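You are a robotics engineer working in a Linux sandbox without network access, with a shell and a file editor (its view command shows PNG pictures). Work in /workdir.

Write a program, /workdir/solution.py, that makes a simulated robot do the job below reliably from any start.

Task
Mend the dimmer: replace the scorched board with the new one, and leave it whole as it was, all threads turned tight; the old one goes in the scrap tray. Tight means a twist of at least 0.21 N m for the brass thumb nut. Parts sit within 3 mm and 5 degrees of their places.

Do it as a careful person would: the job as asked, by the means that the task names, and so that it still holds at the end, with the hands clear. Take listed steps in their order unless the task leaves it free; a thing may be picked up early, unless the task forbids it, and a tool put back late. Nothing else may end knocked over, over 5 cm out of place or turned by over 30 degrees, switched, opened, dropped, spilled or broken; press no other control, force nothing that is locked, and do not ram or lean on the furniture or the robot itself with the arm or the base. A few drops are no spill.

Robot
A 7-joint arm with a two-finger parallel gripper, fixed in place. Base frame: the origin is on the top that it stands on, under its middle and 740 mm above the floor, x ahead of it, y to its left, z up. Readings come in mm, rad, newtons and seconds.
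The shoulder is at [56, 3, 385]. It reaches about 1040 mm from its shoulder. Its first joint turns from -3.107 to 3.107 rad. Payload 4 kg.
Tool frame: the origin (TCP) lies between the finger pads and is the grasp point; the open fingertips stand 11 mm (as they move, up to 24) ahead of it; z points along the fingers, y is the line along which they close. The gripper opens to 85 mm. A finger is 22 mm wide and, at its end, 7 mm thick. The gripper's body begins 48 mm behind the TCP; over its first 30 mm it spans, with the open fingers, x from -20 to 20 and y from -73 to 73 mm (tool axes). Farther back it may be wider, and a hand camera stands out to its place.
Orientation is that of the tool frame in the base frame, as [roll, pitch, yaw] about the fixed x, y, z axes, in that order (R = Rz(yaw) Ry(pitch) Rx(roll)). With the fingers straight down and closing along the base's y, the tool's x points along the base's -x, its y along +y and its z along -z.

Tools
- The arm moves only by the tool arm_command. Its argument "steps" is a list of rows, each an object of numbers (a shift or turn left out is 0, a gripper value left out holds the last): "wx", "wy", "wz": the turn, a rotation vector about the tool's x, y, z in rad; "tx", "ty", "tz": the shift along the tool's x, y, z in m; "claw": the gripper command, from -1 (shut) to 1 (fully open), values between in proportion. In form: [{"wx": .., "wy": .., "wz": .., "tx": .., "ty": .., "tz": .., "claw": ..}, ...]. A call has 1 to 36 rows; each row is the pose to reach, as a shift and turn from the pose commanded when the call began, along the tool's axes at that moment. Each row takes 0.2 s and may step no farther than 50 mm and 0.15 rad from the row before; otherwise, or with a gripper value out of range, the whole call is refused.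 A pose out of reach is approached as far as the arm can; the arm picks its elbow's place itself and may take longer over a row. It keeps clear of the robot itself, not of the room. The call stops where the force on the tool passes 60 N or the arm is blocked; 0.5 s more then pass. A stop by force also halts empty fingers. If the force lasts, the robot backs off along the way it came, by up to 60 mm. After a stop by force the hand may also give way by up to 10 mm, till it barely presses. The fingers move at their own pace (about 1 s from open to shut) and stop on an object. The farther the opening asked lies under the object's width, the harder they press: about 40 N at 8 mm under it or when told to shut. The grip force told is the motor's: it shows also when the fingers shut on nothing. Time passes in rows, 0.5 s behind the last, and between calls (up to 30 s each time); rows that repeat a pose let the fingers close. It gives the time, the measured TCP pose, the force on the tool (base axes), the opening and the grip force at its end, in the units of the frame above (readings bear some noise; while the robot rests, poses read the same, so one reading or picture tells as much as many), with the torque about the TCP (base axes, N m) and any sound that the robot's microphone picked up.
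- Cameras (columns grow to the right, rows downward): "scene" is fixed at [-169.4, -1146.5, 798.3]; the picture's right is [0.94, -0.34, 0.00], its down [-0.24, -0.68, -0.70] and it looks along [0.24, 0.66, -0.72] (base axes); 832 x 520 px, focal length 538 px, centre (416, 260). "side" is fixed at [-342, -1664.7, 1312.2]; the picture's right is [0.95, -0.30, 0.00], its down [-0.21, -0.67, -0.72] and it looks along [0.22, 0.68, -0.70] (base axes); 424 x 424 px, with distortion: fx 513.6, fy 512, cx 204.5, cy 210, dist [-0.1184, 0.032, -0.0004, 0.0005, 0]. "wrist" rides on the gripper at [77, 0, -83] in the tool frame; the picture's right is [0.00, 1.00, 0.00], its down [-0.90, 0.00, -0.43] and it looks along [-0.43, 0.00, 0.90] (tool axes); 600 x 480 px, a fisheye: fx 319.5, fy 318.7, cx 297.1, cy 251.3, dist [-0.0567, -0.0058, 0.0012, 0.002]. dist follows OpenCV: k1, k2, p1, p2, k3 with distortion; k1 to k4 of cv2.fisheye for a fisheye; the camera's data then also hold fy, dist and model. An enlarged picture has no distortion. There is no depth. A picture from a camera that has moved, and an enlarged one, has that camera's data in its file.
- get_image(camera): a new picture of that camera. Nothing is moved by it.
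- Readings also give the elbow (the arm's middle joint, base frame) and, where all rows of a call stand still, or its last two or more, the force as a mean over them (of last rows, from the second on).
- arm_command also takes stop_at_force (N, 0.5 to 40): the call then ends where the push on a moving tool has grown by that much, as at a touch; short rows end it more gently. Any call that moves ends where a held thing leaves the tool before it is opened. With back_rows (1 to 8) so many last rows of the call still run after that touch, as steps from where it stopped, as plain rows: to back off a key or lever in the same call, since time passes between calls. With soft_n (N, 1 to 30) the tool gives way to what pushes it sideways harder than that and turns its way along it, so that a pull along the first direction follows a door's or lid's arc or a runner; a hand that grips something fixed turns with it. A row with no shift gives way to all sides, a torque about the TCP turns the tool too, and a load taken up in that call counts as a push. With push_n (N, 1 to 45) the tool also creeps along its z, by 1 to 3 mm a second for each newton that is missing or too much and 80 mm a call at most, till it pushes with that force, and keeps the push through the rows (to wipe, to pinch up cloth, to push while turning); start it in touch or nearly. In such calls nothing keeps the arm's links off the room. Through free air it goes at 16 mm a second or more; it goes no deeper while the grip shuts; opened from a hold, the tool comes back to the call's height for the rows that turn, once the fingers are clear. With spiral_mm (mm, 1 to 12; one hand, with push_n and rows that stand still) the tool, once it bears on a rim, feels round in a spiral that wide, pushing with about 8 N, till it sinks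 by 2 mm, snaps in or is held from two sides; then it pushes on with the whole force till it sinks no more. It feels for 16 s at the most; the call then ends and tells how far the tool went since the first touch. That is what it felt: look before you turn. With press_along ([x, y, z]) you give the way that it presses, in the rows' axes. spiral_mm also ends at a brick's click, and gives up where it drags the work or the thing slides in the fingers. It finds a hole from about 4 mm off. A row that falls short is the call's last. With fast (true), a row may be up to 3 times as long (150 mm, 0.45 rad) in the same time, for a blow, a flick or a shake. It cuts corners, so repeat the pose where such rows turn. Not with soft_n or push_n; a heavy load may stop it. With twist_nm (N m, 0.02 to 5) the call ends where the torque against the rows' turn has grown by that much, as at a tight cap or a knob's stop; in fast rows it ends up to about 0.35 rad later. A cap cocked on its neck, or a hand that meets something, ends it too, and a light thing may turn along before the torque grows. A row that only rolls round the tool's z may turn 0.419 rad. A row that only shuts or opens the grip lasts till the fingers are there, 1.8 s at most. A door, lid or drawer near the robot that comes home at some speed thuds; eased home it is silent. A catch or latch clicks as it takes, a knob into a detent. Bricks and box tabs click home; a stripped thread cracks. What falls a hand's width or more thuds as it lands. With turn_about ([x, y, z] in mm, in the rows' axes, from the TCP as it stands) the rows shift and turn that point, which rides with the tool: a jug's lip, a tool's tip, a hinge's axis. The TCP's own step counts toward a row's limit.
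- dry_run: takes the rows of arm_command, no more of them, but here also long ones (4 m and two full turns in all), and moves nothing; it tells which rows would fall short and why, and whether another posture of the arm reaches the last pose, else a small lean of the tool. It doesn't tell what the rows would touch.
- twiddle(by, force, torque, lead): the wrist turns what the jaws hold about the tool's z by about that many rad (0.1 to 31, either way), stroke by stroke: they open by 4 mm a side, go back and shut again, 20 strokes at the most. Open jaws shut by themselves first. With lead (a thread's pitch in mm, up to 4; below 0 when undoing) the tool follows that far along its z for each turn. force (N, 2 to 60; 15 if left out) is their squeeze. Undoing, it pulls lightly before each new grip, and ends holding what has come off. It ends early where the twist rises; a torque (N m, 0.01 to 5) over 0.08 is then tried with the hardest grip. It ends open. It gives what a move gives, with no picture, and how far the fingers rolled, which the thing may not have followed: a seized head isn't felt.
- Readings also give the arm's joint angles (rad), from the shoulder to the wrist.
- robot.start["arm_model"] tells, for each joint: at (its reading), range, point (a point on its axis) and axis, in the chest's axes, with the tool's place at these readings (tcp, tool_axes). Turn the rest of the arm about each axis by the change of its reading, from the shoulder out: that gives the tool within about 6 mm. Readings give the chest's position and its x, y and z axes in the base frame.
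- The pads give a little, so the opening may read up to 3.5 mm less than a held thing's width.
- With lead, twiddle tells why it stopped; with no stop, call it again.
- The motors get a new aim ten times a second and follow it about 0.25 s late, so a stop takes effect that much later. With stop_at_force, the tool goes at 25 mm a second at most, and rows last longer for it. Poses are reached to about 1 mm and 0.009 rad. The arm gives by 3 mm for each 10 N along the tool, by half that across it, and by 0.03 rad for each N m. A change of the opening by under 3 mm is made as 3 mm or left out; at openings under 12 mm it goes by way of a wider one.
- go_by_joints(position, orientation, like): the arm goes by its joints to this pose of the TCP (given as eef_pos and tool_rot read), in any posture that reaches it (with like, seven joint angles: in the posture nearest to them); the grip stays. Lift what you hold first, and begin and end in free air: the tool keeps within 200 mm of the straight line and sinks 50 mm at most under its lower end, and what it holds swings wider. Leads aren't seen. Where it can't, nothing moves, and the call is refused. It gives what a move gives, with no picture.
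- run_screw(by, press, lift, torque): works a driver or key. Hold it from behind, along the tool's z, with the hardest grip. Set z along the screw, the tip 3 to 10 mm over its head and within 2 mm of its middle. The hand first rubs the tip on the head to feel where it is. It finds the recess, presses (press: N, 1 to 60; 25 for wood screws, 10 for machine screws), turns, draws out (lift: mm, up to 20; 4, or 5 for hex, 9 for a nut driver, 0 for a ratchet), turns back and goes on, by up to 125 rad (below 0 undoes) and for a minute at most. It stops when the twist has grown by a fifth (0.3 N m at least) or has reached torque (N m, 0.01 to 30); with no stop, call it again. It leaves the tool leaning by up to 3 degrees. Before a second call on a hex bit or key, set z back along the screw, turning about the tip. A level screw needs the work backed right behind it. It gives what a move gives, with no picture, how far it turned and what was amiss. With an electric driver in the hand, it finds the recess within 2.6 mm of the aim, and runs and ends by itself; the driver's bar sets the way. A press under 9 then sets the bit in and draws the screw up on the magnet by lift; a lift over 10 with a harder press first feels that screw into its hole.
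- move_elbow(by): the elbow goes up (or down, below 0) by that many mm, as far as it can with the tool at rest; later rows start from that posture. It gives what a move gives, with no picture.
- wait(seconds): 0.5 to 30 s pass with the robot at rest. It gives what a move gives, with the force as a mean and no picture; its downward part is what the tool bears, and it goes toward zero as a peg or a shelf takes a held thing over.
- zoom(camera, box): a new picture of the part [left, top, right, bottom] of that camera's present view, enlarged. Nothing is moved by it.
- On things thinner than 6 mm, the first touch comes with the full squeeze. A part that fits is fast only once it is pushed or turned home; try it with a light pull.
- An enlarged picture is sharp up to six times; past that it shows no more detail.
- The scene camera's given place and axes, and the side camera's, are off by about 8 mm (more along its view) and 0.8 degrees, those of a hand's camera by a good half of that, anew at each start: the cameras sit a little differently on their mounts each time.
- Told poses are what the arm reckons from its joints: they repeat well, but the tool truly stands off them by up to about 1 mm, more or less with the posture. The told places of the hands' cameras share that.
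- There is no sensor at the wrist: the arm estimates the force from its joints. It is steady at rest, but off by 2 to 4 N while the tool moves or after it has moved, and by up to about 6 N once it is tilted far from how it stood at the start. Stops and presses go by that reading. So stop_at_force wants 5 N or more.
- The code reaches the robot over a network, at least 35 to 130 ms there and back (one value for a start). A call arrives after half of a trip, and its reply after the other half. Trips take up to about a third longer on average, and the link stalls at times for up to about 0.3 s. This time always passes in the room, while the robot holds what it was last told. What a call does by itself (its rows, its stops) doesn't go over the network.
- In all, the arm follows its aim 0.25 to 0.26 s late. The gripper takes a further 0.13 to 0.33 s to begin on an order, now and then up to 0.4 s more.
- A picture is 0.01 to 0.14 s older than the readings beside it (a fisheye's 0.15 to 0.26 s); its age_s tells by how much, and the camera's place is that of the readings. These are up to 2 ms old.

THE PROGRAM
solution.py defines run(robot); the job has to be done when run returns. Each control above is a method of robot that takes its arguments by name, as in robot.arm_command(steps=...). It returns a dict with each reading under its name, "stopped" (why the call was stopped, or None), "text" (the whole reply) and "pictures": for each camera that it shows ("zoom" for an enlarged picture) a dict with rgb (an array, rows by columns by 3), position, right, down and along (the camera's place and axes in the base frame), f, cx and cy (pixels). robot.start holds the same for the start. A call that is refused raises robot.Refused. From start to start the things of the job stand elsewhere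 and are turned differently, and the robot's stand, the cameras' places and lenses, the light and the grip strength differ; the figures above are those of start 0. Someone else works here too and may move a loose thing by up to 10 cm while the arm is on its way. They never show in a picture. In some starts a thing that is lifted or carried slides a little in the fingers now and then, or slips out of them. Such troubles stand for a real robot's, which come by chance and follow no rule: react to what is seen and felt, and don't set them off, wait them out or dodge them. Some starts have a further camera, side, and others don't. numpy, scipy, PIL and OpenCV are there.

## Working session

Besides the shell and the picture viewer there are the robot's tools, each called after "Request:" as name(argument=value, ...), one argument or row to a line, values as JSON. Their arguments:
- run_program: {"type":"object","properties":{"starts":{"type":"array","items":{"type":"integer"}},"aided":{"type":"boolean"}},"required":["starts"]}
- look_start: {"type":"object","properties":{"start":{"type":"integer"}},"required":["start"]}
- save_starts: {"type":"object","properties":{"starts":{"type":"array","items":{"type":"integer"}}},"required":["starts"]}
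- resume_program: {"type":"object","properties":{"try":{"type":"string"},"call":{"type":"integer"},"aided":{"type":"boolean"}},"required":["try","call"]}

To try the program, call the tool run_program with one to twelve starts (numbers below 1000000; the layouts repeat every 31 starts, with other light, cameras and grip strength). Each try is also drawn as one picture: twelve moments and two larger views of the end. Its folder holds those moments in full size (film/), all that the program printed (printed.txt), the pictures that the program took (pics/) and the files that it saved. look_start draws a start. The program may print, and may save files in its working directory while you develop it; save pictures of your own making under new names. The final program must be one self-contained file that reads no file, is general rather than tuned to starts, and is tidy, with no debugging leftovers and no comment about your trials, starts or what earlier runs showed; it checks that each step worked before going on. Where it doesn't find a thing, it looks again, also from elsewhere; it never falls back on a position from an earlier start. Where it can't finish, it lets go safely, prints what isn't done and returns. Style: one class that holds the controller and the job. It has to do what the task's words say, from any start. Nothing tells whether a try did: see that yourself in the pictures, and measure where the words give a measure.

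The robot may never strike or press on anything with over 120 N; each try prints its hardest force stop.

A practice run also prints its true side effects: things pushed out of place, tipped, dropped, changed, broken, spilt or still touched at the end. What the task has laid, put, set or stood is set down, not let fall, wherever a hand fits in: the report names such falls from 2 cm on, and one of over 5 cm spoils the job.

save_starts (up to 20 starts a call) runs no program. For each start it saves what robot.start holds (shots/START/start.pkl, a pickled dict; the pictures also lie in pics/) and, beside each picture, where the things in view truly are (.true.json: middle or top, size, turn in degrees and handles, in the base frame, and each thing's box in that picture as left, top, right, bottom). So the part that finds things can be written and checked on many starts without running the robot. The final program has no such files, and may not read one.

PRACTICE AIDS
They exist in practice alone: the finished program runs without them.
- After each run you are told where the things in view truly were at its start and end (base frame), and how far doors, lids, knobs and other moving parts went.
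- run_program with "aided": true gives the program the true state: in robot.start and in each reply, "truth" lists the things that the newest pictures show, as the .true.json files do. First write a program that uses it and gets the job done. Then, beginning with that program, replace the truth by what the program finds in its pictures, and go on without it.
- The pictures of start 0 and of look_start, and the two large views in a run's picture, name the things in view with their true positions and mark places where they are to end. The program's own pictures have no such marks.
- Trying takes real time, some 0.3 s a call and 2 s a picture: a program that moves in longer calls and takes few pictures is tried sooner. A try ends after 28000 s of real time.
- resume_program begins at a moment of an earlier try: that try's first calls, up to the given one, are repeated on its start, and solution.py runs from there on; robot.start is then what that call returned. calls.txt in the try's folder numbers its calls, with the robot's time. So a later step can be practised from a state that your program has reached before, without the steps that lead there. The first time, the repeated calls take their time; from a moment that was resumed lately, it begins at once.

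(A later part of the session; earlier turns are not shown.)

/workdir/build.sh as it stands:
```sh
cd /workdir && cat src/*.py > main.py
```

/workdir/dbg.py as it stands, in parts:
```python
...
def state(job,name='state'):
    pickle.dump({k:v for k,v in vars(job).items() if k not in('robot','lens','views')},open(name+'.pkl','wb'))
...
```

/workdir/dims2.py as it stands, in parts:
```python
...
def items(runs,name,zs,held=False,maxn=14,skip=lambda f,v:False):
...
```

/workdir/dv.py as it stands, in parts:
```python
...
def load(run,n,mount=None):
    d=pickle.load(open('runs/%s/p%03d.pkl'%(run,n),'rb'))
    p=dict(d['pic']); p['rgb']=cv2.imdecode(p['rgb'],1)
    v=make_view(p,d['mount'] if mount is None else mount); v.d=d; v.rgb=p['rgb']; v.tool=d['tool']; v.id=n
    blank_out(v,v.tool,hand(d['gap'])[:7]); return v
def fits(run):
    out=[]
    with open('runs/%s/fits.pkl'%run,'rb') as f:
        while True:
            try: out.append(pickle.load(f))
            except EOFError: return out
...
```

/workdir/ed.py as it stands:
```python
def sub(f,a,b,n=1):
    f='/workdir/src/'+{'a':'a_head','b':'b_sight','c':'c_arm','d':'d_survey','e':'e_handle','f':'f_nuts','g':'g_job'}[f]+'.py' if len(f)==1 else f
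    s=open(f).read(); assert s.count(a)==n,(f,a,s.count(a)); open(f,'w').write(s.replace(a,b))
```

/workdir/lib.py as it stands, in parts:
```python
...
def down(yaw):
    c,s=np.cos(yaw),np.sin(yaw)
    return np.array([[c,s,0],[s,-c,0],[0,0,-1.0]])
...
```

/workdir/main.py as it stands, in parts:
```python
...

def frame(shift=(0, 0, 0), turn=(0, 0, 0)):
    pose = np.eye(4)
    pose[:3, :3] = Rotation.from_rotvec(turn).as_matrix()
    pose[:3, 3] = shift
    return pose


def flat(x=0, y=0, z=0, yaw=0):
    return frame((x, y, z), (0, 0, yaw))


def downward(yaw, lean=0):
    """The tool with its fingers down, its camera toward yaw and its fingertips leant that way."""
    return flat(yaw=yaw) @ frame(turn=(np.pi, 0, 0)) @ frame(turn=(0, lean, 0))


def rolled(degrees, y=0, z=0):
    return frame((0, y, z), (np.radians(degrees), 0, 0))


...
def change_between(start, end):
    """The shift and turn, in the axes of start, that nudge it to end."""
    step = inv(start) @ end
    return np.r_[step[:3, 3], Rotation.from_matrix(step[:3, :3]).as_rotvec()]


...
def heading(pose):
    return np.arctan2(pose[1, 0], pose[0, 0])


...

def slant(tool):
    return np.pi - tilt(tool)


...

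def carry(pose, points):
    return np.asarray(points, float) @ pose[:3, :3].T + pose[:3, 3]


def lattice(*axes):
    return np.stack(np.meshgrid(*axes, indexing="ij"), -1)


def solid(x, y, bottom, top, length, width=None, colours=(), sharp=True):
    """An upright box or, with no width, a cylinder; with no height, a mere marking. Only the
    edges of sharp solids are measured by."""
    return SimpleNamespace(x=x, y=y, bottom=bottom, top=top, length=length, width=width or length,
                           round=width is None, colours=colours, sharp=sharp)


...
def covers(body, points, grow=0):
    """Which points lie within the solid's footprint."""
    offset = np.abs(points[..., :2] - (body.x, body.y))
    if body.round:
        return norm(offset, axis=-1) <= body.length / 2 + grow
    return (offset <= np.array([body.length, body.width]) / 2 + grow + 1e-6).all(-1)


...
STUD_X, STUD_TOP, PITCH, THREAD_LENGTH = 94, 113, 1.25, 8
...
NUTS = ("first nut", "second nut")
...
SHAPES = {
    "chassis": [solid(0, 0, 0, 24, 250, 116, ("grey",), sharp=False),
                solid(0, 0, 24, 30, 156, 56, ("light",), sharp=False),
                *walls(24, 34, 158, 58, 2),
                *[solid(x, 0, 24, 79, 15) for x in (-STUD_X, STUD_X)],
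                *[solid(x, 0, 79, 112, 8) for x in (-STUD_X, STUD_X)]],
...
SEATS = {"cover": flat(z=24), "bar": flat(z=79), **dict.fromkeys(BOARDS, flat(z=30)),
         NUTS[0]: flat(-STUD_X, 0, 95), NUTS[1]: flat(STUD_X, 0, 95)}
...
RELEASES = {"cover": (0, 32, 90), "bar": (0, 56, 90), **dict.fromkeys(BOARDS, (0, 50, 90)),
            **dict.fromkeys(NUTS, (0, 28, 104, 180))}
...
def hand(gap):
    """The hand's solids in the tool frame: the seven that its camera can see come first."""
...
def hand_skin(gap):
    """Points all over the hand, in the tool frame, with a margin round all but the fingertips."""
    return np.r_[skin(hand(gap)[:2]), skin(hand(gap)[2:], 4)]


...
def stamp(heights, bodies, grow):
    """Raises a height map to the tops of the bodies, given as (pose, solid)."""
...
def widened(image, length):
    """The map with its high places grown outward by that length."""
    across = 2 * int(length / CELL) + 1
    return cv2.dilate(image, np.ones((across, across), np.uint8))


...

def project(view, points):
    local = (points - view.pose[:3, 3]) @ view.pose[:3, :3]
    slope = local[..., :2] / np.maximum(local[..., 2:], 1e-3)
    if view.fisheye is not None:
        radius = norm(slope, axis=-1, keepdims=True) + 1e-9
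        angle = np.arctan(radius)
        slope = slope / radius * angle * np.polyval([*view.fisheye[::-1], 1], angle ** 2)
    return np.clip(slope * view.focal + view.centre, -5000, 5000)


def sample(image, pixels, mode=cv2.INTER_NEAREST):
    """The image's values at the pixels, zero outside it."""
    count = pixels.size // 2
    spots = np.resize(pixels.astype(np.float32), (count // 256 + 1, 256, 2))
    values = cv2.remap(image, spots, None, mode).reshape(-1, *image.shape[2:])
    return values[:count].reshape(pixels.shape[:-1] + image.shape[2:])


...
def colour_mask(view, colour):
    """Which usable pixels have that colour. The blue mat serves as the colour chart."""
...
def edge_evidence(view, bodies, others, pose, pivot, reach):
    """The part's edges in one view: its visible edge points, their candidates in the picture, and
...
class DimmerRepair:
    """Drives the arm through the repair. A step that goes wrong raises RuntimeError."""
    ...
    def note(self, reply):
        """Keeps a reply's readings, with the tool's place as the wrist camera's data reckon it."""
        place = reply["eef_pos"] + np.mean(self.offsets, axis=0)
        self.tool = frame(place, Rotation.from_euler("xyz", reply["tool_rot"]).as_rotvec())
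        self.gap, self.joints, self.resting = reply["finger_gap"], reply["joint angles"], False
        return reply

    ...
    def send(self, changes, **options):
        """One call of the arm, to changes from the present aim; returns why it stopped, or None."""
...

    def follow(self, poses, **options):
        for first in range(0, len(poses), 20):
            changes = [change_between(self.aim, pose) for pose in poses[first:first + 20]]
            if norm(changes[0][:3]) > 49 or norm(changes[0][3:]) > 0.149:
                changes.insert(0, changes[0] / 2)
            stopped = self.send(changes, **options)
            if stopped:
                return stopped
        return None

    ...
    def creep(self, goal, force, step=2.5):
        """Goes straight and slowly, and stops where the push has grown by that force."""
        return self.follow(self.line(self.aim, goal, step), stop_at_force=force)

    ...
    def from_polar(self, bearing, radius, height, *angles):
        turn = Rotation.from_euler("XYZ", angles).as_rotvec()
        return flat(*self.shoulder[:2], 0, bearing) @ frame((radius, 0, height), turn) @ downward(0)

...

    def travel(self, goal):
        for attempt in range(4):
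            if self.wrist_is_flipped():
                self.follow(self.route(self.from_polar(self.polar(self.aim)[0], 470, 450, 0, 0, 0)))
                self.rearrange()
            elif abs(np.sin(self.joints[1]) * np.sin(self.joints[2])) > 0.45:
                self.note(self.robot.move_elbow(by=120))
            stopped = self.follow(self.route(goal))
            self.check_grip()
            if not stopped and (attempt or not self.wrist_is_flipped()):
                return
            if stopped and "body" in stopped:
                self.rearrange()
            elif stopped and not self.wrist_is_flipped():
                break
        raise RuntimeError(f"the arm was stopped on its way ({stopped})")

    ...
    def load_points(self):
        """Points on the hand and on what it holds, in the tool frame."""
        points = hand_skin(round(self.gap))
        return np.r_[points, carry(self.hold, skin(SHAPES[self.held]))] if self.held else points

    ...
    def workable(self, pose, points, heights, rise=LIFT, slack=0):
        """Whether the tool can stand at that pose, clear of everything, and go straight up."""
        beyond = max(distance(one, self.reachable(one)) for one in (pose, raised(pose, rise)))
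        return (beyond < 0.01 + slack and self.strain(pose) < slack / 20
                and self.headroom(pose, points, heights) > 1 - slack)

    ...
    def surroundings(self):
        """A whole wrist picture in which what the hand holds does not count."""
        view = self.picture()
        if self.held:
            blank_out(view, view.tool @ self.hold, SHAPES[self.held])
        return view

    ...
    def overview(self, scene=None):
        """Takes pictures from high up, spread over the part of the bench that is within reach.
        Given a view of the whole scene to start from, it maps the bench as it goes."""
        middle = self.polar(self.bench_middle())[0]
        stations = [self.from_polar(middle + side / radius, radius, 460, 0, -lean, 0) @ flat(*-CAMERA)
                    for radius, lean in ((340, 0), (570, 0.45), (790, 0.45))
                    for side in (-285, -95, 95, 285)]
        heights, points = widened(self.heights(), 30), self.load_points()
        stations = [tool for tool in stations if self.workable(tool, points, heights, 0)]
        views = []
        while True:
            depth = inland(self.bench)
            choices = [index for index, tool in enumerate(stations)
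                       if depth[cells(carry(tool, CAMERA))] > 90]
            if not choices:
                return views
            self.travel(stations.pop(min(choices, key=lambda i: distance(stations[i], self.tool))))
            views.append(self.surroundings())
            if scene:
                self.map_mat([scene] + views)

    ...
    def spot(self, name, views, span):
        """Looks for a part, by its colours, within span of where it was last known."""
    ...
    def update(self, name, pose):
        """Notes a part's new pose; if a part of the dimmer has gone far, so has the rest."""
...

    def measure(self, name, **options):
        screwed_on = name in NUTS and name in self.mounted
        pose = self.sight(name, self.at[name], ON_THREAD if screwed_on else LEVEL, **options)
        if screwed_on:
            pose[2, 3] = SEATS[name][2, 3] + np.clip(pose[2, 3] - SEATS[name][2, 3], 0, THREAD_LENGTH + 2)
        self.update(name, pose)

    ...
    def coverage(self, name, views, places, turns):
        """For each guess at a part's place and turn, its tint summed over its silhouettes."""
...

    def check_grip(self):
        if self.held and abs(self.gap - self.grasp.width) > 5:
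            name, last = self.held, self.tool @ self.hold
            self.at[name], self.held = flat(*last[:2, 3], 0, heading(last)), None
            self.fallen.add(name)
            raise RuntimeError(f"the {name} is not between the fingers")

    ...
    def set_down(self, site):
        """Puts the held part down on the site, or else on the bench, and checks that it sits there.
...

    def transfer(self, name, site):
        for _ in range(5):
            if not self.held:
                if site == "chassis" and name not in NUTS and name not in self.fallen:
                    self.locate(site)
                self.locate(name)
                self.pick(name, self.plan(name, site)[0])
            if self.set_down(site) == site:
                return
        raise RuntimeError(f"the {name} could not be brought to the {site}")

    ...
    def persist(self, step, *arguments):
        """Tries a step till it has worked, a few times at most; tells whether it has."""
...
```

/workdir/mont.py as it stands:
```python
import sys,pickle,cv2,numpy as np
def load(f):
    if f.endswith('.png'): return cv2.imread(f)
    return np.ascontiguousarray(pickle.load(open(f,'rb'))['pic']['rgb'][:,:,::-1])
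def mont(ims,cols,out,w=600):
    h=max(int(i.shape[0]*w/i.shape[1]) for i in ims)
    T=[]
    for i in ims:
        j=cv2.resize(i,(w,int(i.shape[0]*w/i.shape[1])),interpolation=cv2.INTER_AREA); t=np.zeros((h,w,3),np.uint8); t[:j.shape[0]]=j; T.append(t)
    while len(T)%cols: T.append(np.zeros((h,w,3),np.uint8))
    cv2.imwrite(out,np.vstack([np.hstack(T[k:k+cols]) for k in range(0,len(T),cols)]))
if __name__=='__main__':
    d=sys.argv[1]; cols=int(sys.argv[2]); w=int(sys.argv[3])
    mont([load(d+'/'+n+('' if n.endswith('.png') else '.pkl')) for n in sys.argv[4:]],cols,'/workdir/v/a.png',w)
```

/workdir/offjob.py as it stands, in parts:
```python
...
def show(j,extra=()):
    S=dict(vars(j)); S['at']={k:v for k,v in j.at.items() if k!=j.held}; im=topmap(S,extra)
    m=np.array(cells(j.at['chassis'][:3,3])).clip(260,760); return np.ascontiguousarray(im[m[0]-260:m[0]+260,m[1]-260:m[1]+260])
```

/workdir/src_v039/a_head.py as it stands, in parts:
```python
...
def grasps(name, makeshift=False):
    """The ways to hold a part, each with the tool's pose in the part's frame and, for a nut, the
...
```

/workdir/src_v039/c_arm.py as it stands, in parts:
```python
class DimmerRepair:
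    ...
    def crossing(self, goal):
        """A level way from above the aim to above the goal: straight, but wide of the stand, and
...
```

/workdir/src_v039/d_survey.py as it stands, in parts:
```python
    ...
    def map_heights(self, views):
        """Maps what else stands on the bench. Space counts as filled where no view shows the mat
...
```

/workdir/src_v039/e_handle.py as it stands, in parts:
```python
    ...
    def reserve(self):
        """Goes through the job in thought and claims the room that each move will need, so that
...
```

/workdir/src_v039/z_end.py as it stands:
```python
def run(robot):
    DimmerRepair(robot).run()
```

```bash
cd /workdir && python - <<'E'
from ed import sub
# ---- a
sub('a','''# The same for a part that lies on its side or on its back, each with the frame that it lies in.
''','''# More grips for a part that lies on its side or on its back: the fingertips' frame and the width.
''')
sub('a','''                    + [(rolled(180, 0, 14) @ flat(yaw=turn * np.pi / 6), 29.5) for turn in range(6)]),
}
''','''                    + [(rolled(180, 0, 14) @ flat(yaw=yaw), 29.5) for yaw in TWELFTHS[:6]]),
}

''')
sub('a','''[(flat(0, 0, 3, turn * np.pi / 6), 29.5, 0) for turn in range(12)]''','''[(flat(0, 0, 3, yaw), 29.5, 0) for yaw in TWELFTHS]''')
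sub('a','''# ---------------------------------------------------------------------------------- geometry

''','''# ---------------------------------------------------------------------------------- geometry

TWELFTHS = np.arange(12) * np.pi / 6


''')
sub('a','''        angles = np.arange(0, 12, 1 if body.round else 3) * np.pi / 6
''','''        angles = TWELFTHS if body.round else TWELFTHS[::3]
''')
sub('a','''            solid(0, 0, -100, -58, 40, 84), solid(0, 0, -90, -48, 38, 146), solid(0, 0, -300, -85, 84),
            solid(-40, 0, -120, -83, 24, 40), solid(69, 0, -125, -80, 62, 28),
            solid(84, 0, -80, -66, 32, 28),
            solid(56, 0, -162, -140, 44, 94), solid(0, 0, -360, -265, 140)]
''','''            solid(0, 0, -100, -58, 40, 84), solid(0, 0, -90, -48, 38, 146),
            solid(0, 0, -300, -85, 84), solid(-40, 0, -120, -83, 24, 40),
            solid(69, 0, -125, -80, 62, 28), solid(84, 0, -80, -66, 32, 28),
            solid(56, 0, -162, -140, 44, 94), solid(0, 0, -360, -265, 140)]
''')
sub('a','''def makeshift_grips(name):''','''def touches(name, points):
    """Whether any of the points, given in the part's frame, is in the part or close beside it."""
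    heights = points[:, 2]
    return any(covers(body, points[(body.bottom < heights) & (heights < body.top + 1)], 3).any()
               for body in SHAPES[name] if body.top > body.bottom)


def makeshift_grips(name):''')
sub('a','''        points = carry(pose, hand_skin(opening))
        if not any(covers(body, points[(body.bottom < points[:, 2]) & (points[:, 2] < body.top + 1)], 3).any()
                   for body in SHAPES[name] if body.top > body.bottom):
            result.append(SimpleNamespace(
                pose=pose, width=width, opening=opening, yaw=heading(tips), cost=cost + 4 * abs(lean),
                spin=np.arctan2(-tips[1, 1], tips[0, 1]) * (name in NUTS), makeshift=makeshift))
''','''        if not touches(name, carry(pose, hand_skin(opening))):
            spin = np.arctan2(-tips[1, 1], tips[0, 1]) if name in NUTS else 0
            result.append(SimpleNamespace(
                pose=pose, width=width, opening=opening, yaw=heading(tips), spin=spin,
                cost=cost + 4 * abs(lean), makeshift=makeshift))
''')
sub('a','''STAND = [solid(15, 43, 0, 101, 210, 346), solid(60, 0, 0, 300, 100), solid(-40, 165, 0, 900, 64)]
CAMERA = np.array([77, 0, -82.5])
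UPPER_ARM, FOREARM, WRIST, WRIST_RANGE = 421, 314, (0, 0, -309.5), np.array([254, 724])
SPREAD, HOVER, LIFT = 20, 55, 120
CELL, MAP_SPAN = 2, 1020
''','''# The robot: its stand's plate, foot and mast; the camera and the wrist in the tool frame; its
# links, and how near to the shoulder and how far from it the wrist may go.
STAND = [solid(15, 43, 0, 101, 210, 346), solid(60, 0, 0, 300, 100), solid(-40, 165, 0, 900, 64)]
CAMERA, WRIST = np.array([77, 0, -82.5]), np.array([0, 0, -309.5])
UPPER_ARM, FOREARM, WRIST_RANGE = 421, 314, np.array([254, 724])

# How much wider than a part the fingers open, how high over it they wait, and the room to lift it.
SPREAD, HOVER, LIFT = 20, 55, 120

# The maps of the bench, and the middles of their cells taken three by three.
CELL, MAP_SPAN = 2, 1020
''')
# ---- b
sub('b','''"""A picture with its camera's pose; mount is how the camera truly sits against the told pose."""''','''"""A picture with its camera's pose; mount is how the camera truly sits against the told one."""''')
sub('b','''                x, y = (body.x, body.y) + body.length / 2 * np.array([np.cos(angle), np.sin(angle)])
                if norm(toward) > 0.2 * norm(eye - pose[:3, 3]):
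                    edges += [[(x, y, z, 0, 0, 1)] for z in np.arange(body.bottom + 2, body.top - 1, 2)]
''','''                x, y, _ = carry(flat(body.x, body.y, 0, angle), (body.length / 2, 0, 0))
                heights = np.arange(body.bottom + 2, body.top - 1, 2)
                if norm(toward) > 0.2 * norm(eye - pose[:3, 3]):
                    edges += [[(x, y, z, 0, 0, 1)] for z in heights]
''')
sub('b','''        evidence = [edge_evidence(view, bodies, others, moved @ within, moved, 1.3 * span) for view in views]
        if not any(evidence):
            return SimpleNamespace(pose=pose, quality=0)
        edges, pixels, normals, offsets, strength, slopes = map(np.concatenate, zip(*filter(None, evidence)))
''','''        evidence = [edge_evidence(view, bodies, others, moved @ within, moved, 1.3 * span)
                    for view in views]
        evidence = [np.concatenate(items) for items in zip(*filter(None, evidence))]
        if not evidence:
            return SimpleNamespace(pose=pose, quality=0)
        edges, pixels, normals, offsets, strength, slopes = evidence
''')
sub('b','''            lever = np.abs(slopes).max(0) + 1e-9
            limits = np.minimum(reach / lever, 2.5 * doubt)
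            loose = np.argsort(-limits * lever)[:3]
            trials = np.zeros((13 ** 3, 6))
            trials[:, loose] = lattice(*np.outer(limits[loose], np.linspace(-1, 1, 13))).reshape(-1, 3)
            misses = (offsets - (trials @ slopes.T)[..., None]) / (reach / 6)
            step = trials[(strength * np.exp(-0.5 * misses ** 2)).max(2).sum(1).argmax()]
            widths = (reach / 6, reach / 6, reach / 9, 0.5)
''','''            step = rough_step(offsets, strength, slopes, doubt, reach)
            widths = (reach / 6, reach / 6, reach / 9, 0.5)
''')
sub('b','''def fit(views, bodies, pose, doubt,''','''def rough_step(offsets, strength, slopes, doubt, reach):
    """The step, out of a grid over the three loosest freedoms, that most edges agree with."""
    lever = np.abs(slopes).max(0) + 1e-9
    limits = np.minimum(reach / lever, 2.5 * doubt)
    loose = np.argsort(-limits * lever)[:3]
    steps = np.zeros((13 ** 3, 6))
    steps[:, loose] = lattice(*np.outer(limits[loose], np.linspace(-1, 1, 13))).reshape(-1, 3)
    misses = (offsets - (steps @ slopes.T)[..., None]) / (reach / 6)
    return steps[(strength * np.exp(-0.5 * misses ** 2)).max(2).sum(1).argmax()]


def fit(views, bodies, pose, doubt,''')
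# ---- c
sub('c','''"""The poses, one for each row, of a straight move; with a part in the hand it is gentler."""''','''"""The poses, one for each row, of a straight move, which is gentler with a part in hand."""''')
sub('c','''"""A tool pose as bearing, radius, height, two tilts and roll, all seen from the shoulder."""''','''"""A tool pose as bearing, radius, height, two tilts and roll, seen from the shoulder."""''')
sub('c','''            steps = np.array([change_between(*pair) for pair in zip(poses, poses[1:])])
            pace = max(norm(steps[:, :3], axis=1).max() / 42, norm(steps[:, 3:], axis=1).max() / 0.13)
''','''            steps = [change_between(*pair) for pair in zip(poses, poses[1:])]
            pace = max(max(norm(step[:3]) / 42, norm(step[3:]) / 0.13) for step in steps)
''')
sub('c','''        self.note(self.robot.go_by_joints(
            position=self.aim[:3, 3].tolist(),
            orientation=Rotation.from_matrix(self.aim[:3, :3]).as_euler("xyz").tolist(),
            like=[bearing - away, self.joints[1], -away, self.joints[3], 0, abs(self.joints[5]), roll]))
''','''        like = [bearing - away, self.joints[1], -away, self.joints[3], 0, abs(self.joints[5]), roll]
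        self.note(self.robot.go_by_joints(
            position=self.aim[:3, 3].tolist(), orientation=euler(self.aim, "xyz").tolist(), like=like))
''')
sub('a','''def distance(one, other):''','''def euler(pose, axes):
    return Rotation.from_matrix(pose[:3, :3]).as_euler(axes)


def distance(one, other):''')
sub('c','''        turn = Rotation.from_matrix((flat(yaw=-bearing) @ pose @ downward(0))[:3, :3])
        return np.r_[bearing, np.hypot(x, y), pose[2, 3], turn.as_euler("XYZ")]
''','''        angles = euler(flat(yaw=-bearing) @ pose @ downward(0), "XYZ")
        return np.r_[bearing, np.hypot(x, y), pose[2, 3], angles]
''')
sub('c','''angles = Rotation.from_matrix((inv(forearm) @ pose @ flat(yaw=np.pi))[:3, :3]).as_euler("ZYZ")''','''angles = euler(inv(forearm) @ pose @ flat(yaw=np.pi), "ZYZ")''')
sub('c','''        for limits in (heights + 999 * ~self.bench, heights):
            for length, lean, yaw, side in product(ranges, (0, 0.2, -0.2, 0.45, -0.4), yaws, sidesteps):
''','''        leans = (0, 0.2, -0.2, 0.45, -0.4)
        for limits in (heights + 999 * ~self.bench, heights):
            for length, lean, yaw, side in product(ranges, leans, yaws, sidesteps):
''')
sub('c','''        self.note(self.robot.go_by_joints(
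            position=self.aim[:3, 3].tolist(), orientation=euler(self.aim, "xyz").tolist(), like=like))
''','''        position, orientation = self.aim[:3, 3].tolist(), euler(self.aim, "xyz").tolist()
        self.note(self.robot.go_by_joints(position=position, orientation=orientation, like=like))
''')
# ---- d
sub('d','''        masks = [cv2.erode(colour_mask(view, "mat"), np.ones((3, 3), np.uint8)) for view in views]
        return np.any([sample(mask, project(view, points)) for mask, view in zip(masks, views)], axis=0)
''','''        return np.any([sample(cv2.erode(colour_mask(view, "mat"), BLOCK), project(view, points))
                       for view in views], axis=0)
''')
sub('a','''COARSE = lattice(*[np.arange(3 - MAP_SPAN, MAP_SPAN, 3 * CELL)] * 2, [0])[:, :, 0]
''','''COARSE = lattice(*[np.arange(3 - MAP_SPAN, MAP_SPAN, 3 * CELL)] * 2, [0])[:, :, 0]
BLOCK = np.ones((3, 3), np.uint8)
''')
sub('d','''cv2.MORPH_OPEN, np.ones((3, 3), np.uint8))''','''cv2.MORPH_OPEN, BLOCK)''')
sub('d','''        bench = cv2.fillConvexPoly(np.zeros_like(mat), cv2.convexHull(cv2.findNonZero(large * mat)), 1)
        self.mat, self.bench = (np.kron(image, np.ones((3, 3))) > 0 for image in (mat & bench, bench))
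''','''        hull = cv2.convexHull(cv2.findNonZero(large * mat))
        bench = cv2.fillConvexPoly(np.zeros_like(mat), hull, 1)
        self.mat, self.bench = np.kron(mat & bench, BLOCK) > 0, np.kron(bench, BLOCK) > 0
''')
sub('d','''cv2.dilate(filled.astype(np.uint8), np.ones((3, 3), np.uint8))''','''cv2.dilate(filled.astype(np.uint8), BLOCK)''')
sub('d','''np.kron(cv2.medianBlur(tops, 3), np.ones((3, 3), np.float32))''','''np.kron(cv2.medianBlur(tops, 3), BLOCK)''')
sub('d','''        stations = [self.from_polar(middle + side / radius, radius, 460, 0, -lean, 0) @ flat(*-CAMERA)
                    for radius, lean in ((340, 0), (570, 0.45), (790, 0.45))
                    for side in (-285, -95, 95, 285)]
        heights, points = widened(self.heights(), 30), self.load_points()
''','''        eyes = [self.from_polar(middle + side / radius, radius, 460, 0, -lean, 0)
                for radius, lean in ((340, 0), (570, 0.45), (790, 0.45))
                for side in (-285, -95, 95, 285)]
        heights, points = widened(self.heights(), 30), self.load_points()
        stations = [eye @ flat(*-CAMERA) for eye in eyes]
''')
sub('d','''        self.at.update({"chassis": chassis, **{name: chassis @ SEATS[name] for name in self.mounted}})
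''','''        self.at.update({name: chassis @ SEATS[name] for name in self.mounted}, chassis=chassis)
''')
sub('d','''        for reach, doubt in ((12, (8, 8, 6, 0.02, 0.02, 0.03)), (2, (1, 1, 1, 0.005, 0.005, 0.005))):
''','''        for reach, doubt in ((12, (8, 8, 6, 0.02, 0.02, 0.03)), (2, (1,) * 3 + (0.005,) * 3)):
''')
sub('d','''            yellow[index] += (sample(colour_mask(view, "yellow"), project(view, points)) * shown).sum()
''','''            hits = sample(colour_mask(view, "yellow"), project(view, points))
            yellow[index] += (hits * shown).sum()
''')
sub('d','''            pose[2, 3] = SEATS[name][2, 3] + np.clip(pose[2, 3] - SEATS[name][2, 3], 0, THREAD_LENGTH + 2)
''','''            seat = SEATS[name][2, 3]
            pose[2, 3] = np.clip(pose[2, 3], seat, seat + THREAD_LENGTH + 2)
''')
sub('d','''            expected = self.at[name]
            if self.spot(name, [self.surroundings()], 140) and distance(self.at[name], expected) < 40:
''','''            expected, view = self.at[name], self.surroundings()
            if self.spot(name, [view], 140) and distance(self.at[name], expected) < 40:
''')
sub('d','''"""1 where a point shows the solid's colour in front of the mat, -1 where it shows the mat."""''','''"""1 where a point shows the solid's colour before the mat, -1 where it shows the mat."""''')
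sub('d','''        for roll, yaw in product((0, 90, 180, 270), np.radians(range(0, 181, 26 if name in NUTS else 180))):
''','''        yaws = np.radians(np.arange(0, 181, 26 if name in NUTS else 180))
        for roll, yaw in product((0, 90, 180, 270), yaws):
''')
sub('d','''        scores = self.coverage(name, views, centres[:, :3, 3], Rotation.from_matrix(centres[:, :3, :3]))
''','''        turns = Rotation.from_matrix(centres[:, :3, :3])
        scores = self.coverage(name, views, centres[:, :3, 3], turns)
''')
sub('d','''            self.at = known


''','''            self.at = known

''')
# ---- e
sub('e','''            costs = costs / 10 - np.minimum(margins, 140) + 300 * np.sin(yaws[:, None] - bearings) ** 2
''','''            askew = np.sin(yaws[:, None] - bearings) ** 2
            costs = costs / 10 - np.minimum(margins, 140) + 300 * askew
''')
sub('e','''        options = product([True], RELEASES[name] if name in self.fallen else [0], (0, 24), ["bench"])
        if name not in self.fallen:
            options = [*product([False], [0], (0, 24), dict.fromkeys((site, "bench"))), *options]
''','''        if name in self.fallen:
            options = product([True], RELEASES[name], (0, 24), ["bench"])
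        else:
            options = [*product([False], [0], (0, 24), dict.fromkeys((site, "bench"))),
                       *product([True], [0], (0, 24), ["bench"])]
''')
sub('e','''            self.at = {part: closed[part] for part in closed if part not in order[:order.index(name)]}
''','''            removed = order[:order.index(name)]
            self.at = {part: pose for part, pose in closed.items() if part not in removed}
''')
sub('e','''                    self.spots[name] = goal
                    self.ground = stamp(self.ground.copy(), [(goal, body) for body in SHAPES[name]], 6)
''','''                    self.spots[name] = goal
                    waiting = [(goal, body) for body in SHAPES[name]]
                    self.ground = stamp(self.ground.copy(), waiting, 6)
''')
sub('e','''        ways = [flat(*shift) @ self.aim for shift in shifts if not covers(STAND[0], part + shift, 8).any()]
        self.creep(next((way for way in ways if self.workable(way, points, heights)), ways[0]), 10, 5)
''','''        goals = [flat(*shift) @ self.aim for shift in shifts
                 if not covers(STAND[0], part + shift, 8).any()]
        if not goals:
            raise RuntimeError(f"the {self.held} is too far under the stand")
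        free = (goal for goal in goals if self.workable(goal, points, heights))
        self.creep(next(free, goals[0]), 10, 5)
''')
sub('e','''                self.send([np.zeros(6)] * 3, push_n=6, spiral_mm=3, press_along=(-self.aim[2, :3]).tolist())
''','''                down = (-self.aim[2, :3]).tolist()
                self.send([np.zeros(6)] * 3, push_n=6, spiral_mm=3, press_along=down)
''')
sub('e','''        poses = [seat @ flat(z=THREAD_LENGTH, yaw=yaw) for yaw in np.radians(np.arange(0, 360, 30))]
''','''        poses = [seat @ flat(z=THREAD_LENGTH, yaw=yaw) for yaw in TWELFTHS]
''')
# ---- f
sub('f','''            arcs = [list(arc) for usable, arc in groupby(range(len(free)), free.__getitem__) if usable]
            arc = max(arcs, key=len, default=[])
''','''            runs = groupby(range(len(free)), free.__getitem__)
            arc = max((list(indices) for usable, indices in runs if usable), key=len, default=[])
''')
# ---- g
sub('g','''        if self.held:
            self.persist(self.set_down, "bench")
        self.back_off()
        print("Not done: " + "; ".join(step[0] for step in steps) if steps else "The dimmer is mended.")
''','''        self.persist(self.empty_hand)
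        self.back_off()
        left = "; ".join(step[0] for step in steps)
        print(f"Not done: {left}." if left else "The dimmer is mended.")
''')
sub('g','''    def back_off(self):''','''    def empty_hand(self):
        if self.held:
            self.set_down("bench")

    def back_off(self):''')
E
sh build.sh; awk 'length>100 {print FILENAME":"FNR": "length": "$0}' src/*.py | cut -c1-170; tail -5 main.py; cat src/z_end.py | head -3 | cat -A | head; grep -n "^    # ----\|^# ----" main.py
```

```text
        left = "; ".join(step[0] for step in steps)
        print(f"Not done: {left}." if left else "The dimmer is mended.")

def run(robot):
    DimmerRepair(robot).run()
$
def run(robot):$
    DimmerRepair(robot).run()$
20:# ---------------------------------------------------------------------------------- geometry
177:# ------------------------------------------------------------------------------------- models
390:# ----------------------------------------------------------------------------------- pictures
670:    # ------------------------------------------------------------------------------- the arm
804:    # ------------------------------------------------------------------------ room and reach
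855:    # --------------------------------------------------------------------------------- looking
910:    # ------------------------------------------------------------------------------ the survey
1120:    # ---------------------------------------------------------------------------- fallen parts
1220:    # -------------------------------------------------------------------------------- planning
1318:    # -------------------------------------------------------------------------------- handling
1473:    # -------------------------------------------------------------------------------- the nuts
1552:    # --------------------------------------------------------------------------------- the job
```

```bash
cd /workdir && python - <<'E'
from ed import sub
open('src/z_end.py','w').write('\n\ndef run(robot):\n    DimmerRepair(robot).run()\n')
sub('d','''            if not choices:
                return views
''','''            if not choices and not views:
                raise RuntimeError("there is nowhere to look at the bench from")
            if not choices:
                return views
''')
sub('c','''    def follow(self, poses, **options):
''','''    def follow(self, poses, **options):
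        """Goes through the poses, one row for each; returns why the arm stopped, or None."""
''')
sub('c','''    def travel(self, goal):
''','''    def travel(self, goal):
        """Goes to a pose anywhere over the bench, keeping the arm in its plain posture."""
''')
sub('d','''    def measure(self, name, **options):
''','''    def measure(self, name, **options):
        """Notes where a part shows from where the arm stands; a nut may be part way up its stud."""
''')
sub('e','''    def check_grip(self):
''','''    def check_grip(self):
        """Raises, and counts the part as fallen, if the fingers' gap shows that it has gone."""
''')
sub('e','''    def transfer(self, name, site):
''','''    def transfer(self, name, site):
        """Brings a part to the site, by way of the bench where it has to be gripped anew."""
''')
sub('a','''def frame(shift=(0, 0, 0), turn=(0, 0, 0)):
''','''def frame(shift=(0, 0, 0), turn=(0, 0, 0)):
    """The pose with that shift and that turn, given as a rotation vector."""
''')
sub('a','''def flat(x=0, y=0, z=0, yaw=0):
''','''def flat(x=0, y=0, z=0, yaw=0):
    """A level pose."""
''')
sub('a','''def slant(tool):
''','''def slant(tool):
    """How far the fingers are from pointing straight down."""
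''')
sub('a','''def carry(pose, points):
''','''def carry(pose, points):
    """Points given in the frame of the pose, in the frame that the pose is given in."""
''')
sub('a','''def lattice(*axes):
''','''def lattice(*axes):
    """The grid of all points with their coordinates out of the axes."""
''')
sub('b','''def project(view, points):
''','''def project(view, points):
    """The pixels at which the points show."""
''')
E
sh build.sh; awk 'length>100 {print FILENAME":"FNR": "length": "$0}' src/*.py | cut -c1-170
python - <<'E'
import ast,re,collections
s=open('/workdir/main.py').read(); t=ast.parse(s)
defs=set()
for n in ast.walk(t):
    if isinstance(n,(ast.FunctionDef,ast.ClassDef)): defs.add(n.name)
    elif isinstance(n,ast.alias): defs.add(n.asname or n.name)
    elif isinstance(n,ast.Name) and isinstance(n.ctx,ast.Store): defs.add(n.id)
    elif isinstance(n,ast.Attribute) and isinstance(n.ctx,ast.Store): defs.add(n.attr)
use=collections.Counter()
for n in ast.walk(t):
    if isinstance(n,ast.Name) and isinstance(n.ctx,ast.Load): use[n.id]+=1
    elif isinstance(n,ast.Attribute) and isinstance(n.ctx,ast.Load): use[n.attr]+=1
print('unused',[d for d in defs if not use[d]])
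# per function unused locals / args
for f in ast.walk(t):
    if isinstance(f,ast.FunctionDef):
        st={n.id for n in ast.walk(f) if isinstance(n,ast.Name) and isinstance(n.ctx,ast.Store)}|{a.arg for a in f.args.args}
        ld={n.id for n in ast.walk(f) if isinstance(n,ast.Name) and isinstance(n.ctx,ast.Load)}
        if st-ld-{'_'}: print(f.name,st-ld)
L=s.split('\n')
for i,l in enumerate(L):
    if re.match(r'(def |class |@lru)',l) and not L[i-1].startswith('@') and not(L[i-1]==''and L[i-2]=='') and not L[i-2].startswith('# ---'): print('blank',i+1,l)
    if re.match(r'    (def |@st)',l) and not L[i-1].strip().startswith('@') and not(L[i-1]==''and L[i-2]!='') : print('blank',i+1,l)
    if l!=l.rstrip(): print('trail',i+1)
E
cat offjob.py | head -40; ls t_*.py
```

```text
unused ['__init__', '_']
attitudes {'self', '_'}
from dv import *
def offjob(run,n):
    j=DimmerRepair.__new__(DimmerRepair); vars(j).update(pickle.load(open('runs/%s/state.pkl'%run,'rb')))
    d=pickle.load(open('runs/%s/p%03d.pkl'%(run,n),'rb'))
    for k in ('mount','at','held','hold','mounted','tool','gap'): setattr(j,k,d[k])
    vars(j).update(d['more']); return j
def show(j,extra=()):
    S=dict(vars(j)); S['at']={k:v for k,v in j.at.items() if k!=j.held}; im=topmap(S,extra)
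    m=np.array(cells(j.at['chassis'][:3,3])).clip(260,760); return np.ascontiguousarray(im[m[0]-260:m[0]+260,m[1]-260:m[1]+260])
t_f.py
t_f2.py
t_g.py
t_hub.py
t_p.py
t_spot.py
t_w.py
```

```bash
cd /workdir && python - <<'E'
from ed import sub
sub('d','''    def attitudes(self, name, rough, heights):''','''    @staticmethod
    def attitudes(name, rough, heights):''')
E
sh build.sh; cat src_v039/*.py > old039.py; cat > t_eq.py <<'E'
import pickle,numpy as np,main as N,old039 as O
from dv import load
for name in ('cover','bar','old board','first nut'):
    for mk in (False,True):
        a,b=N.grasps(name,mk),O.grasps(name,mk)
        assert len(a)==len(b) and all(np.allclose(x.pose,y.pose) and abs(x.spin-y.spin)<1e-9 and x.cost==y.cost for x,y in zip(a,b)),(name,mk)
run='039_start24'; F=open(f'runs/{run}/fits.pkl','rb'); k=0
while True:
    try: f=pickle.load(F)
    except EOFError: break
    k+=1
    if k%9: continue
    v=load(run,f['id'])
    a=N.fit([v],f['bodies'],f['prior'],f['doubt'],f['reach'],f['others'],f['pivot']); b=O.fit([v],f['bodies'],f['prior'],f['doubt'],f['reach'],f['others'],f['pivot'])
    assert np.allclose(a.pose,b.pose,atol=1e-4) and abs(a.quality-b.quality)<1e-6,(k,a.pose-b.pose)
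print('fits',k)
def job(M,n):
    j=M.DimmerRepair.__new__(M.DimmerRepair); vars(j).update(pickle.load(open(f'runs/{run}/state.pkl','rb')))
    d=pickle.load(open(f'runs/{run}/p%03d.pkl'%n,'rb'))
    for k in ('mount','at','held','hold','mounted','tool','gap'): setattr(j,k,d[k])
    vars(j).update(d['more']); return j
R=[]
for M in (N,O):
    j=job(M,20); j.map_heights([load(run,i) for i in range(1,8)]); j.spots={}; j.claims={}; j.reserve()
    R.append((j.ground,j.mat,j.spots,j.crossing(M.downward(1)@M.flat(300,200,-300)))); print(j.ground.dtype,j.ground.max())
assert (R[0][0]==R[1][0]).all() and (R[0][1]==R[1][1]).all() and all(np.allclose(R[0][2][k],R[1][2][k]) for k in R[1][2]) and np.allclose(R[0][3],R[1][3]); print('same',list(R[0][2]))
E
python t_eq.py
```

```text
fits 806
float32 290.0
float32 290.0
same ['cover', 'bar', 'first nut', 'second nut']
```

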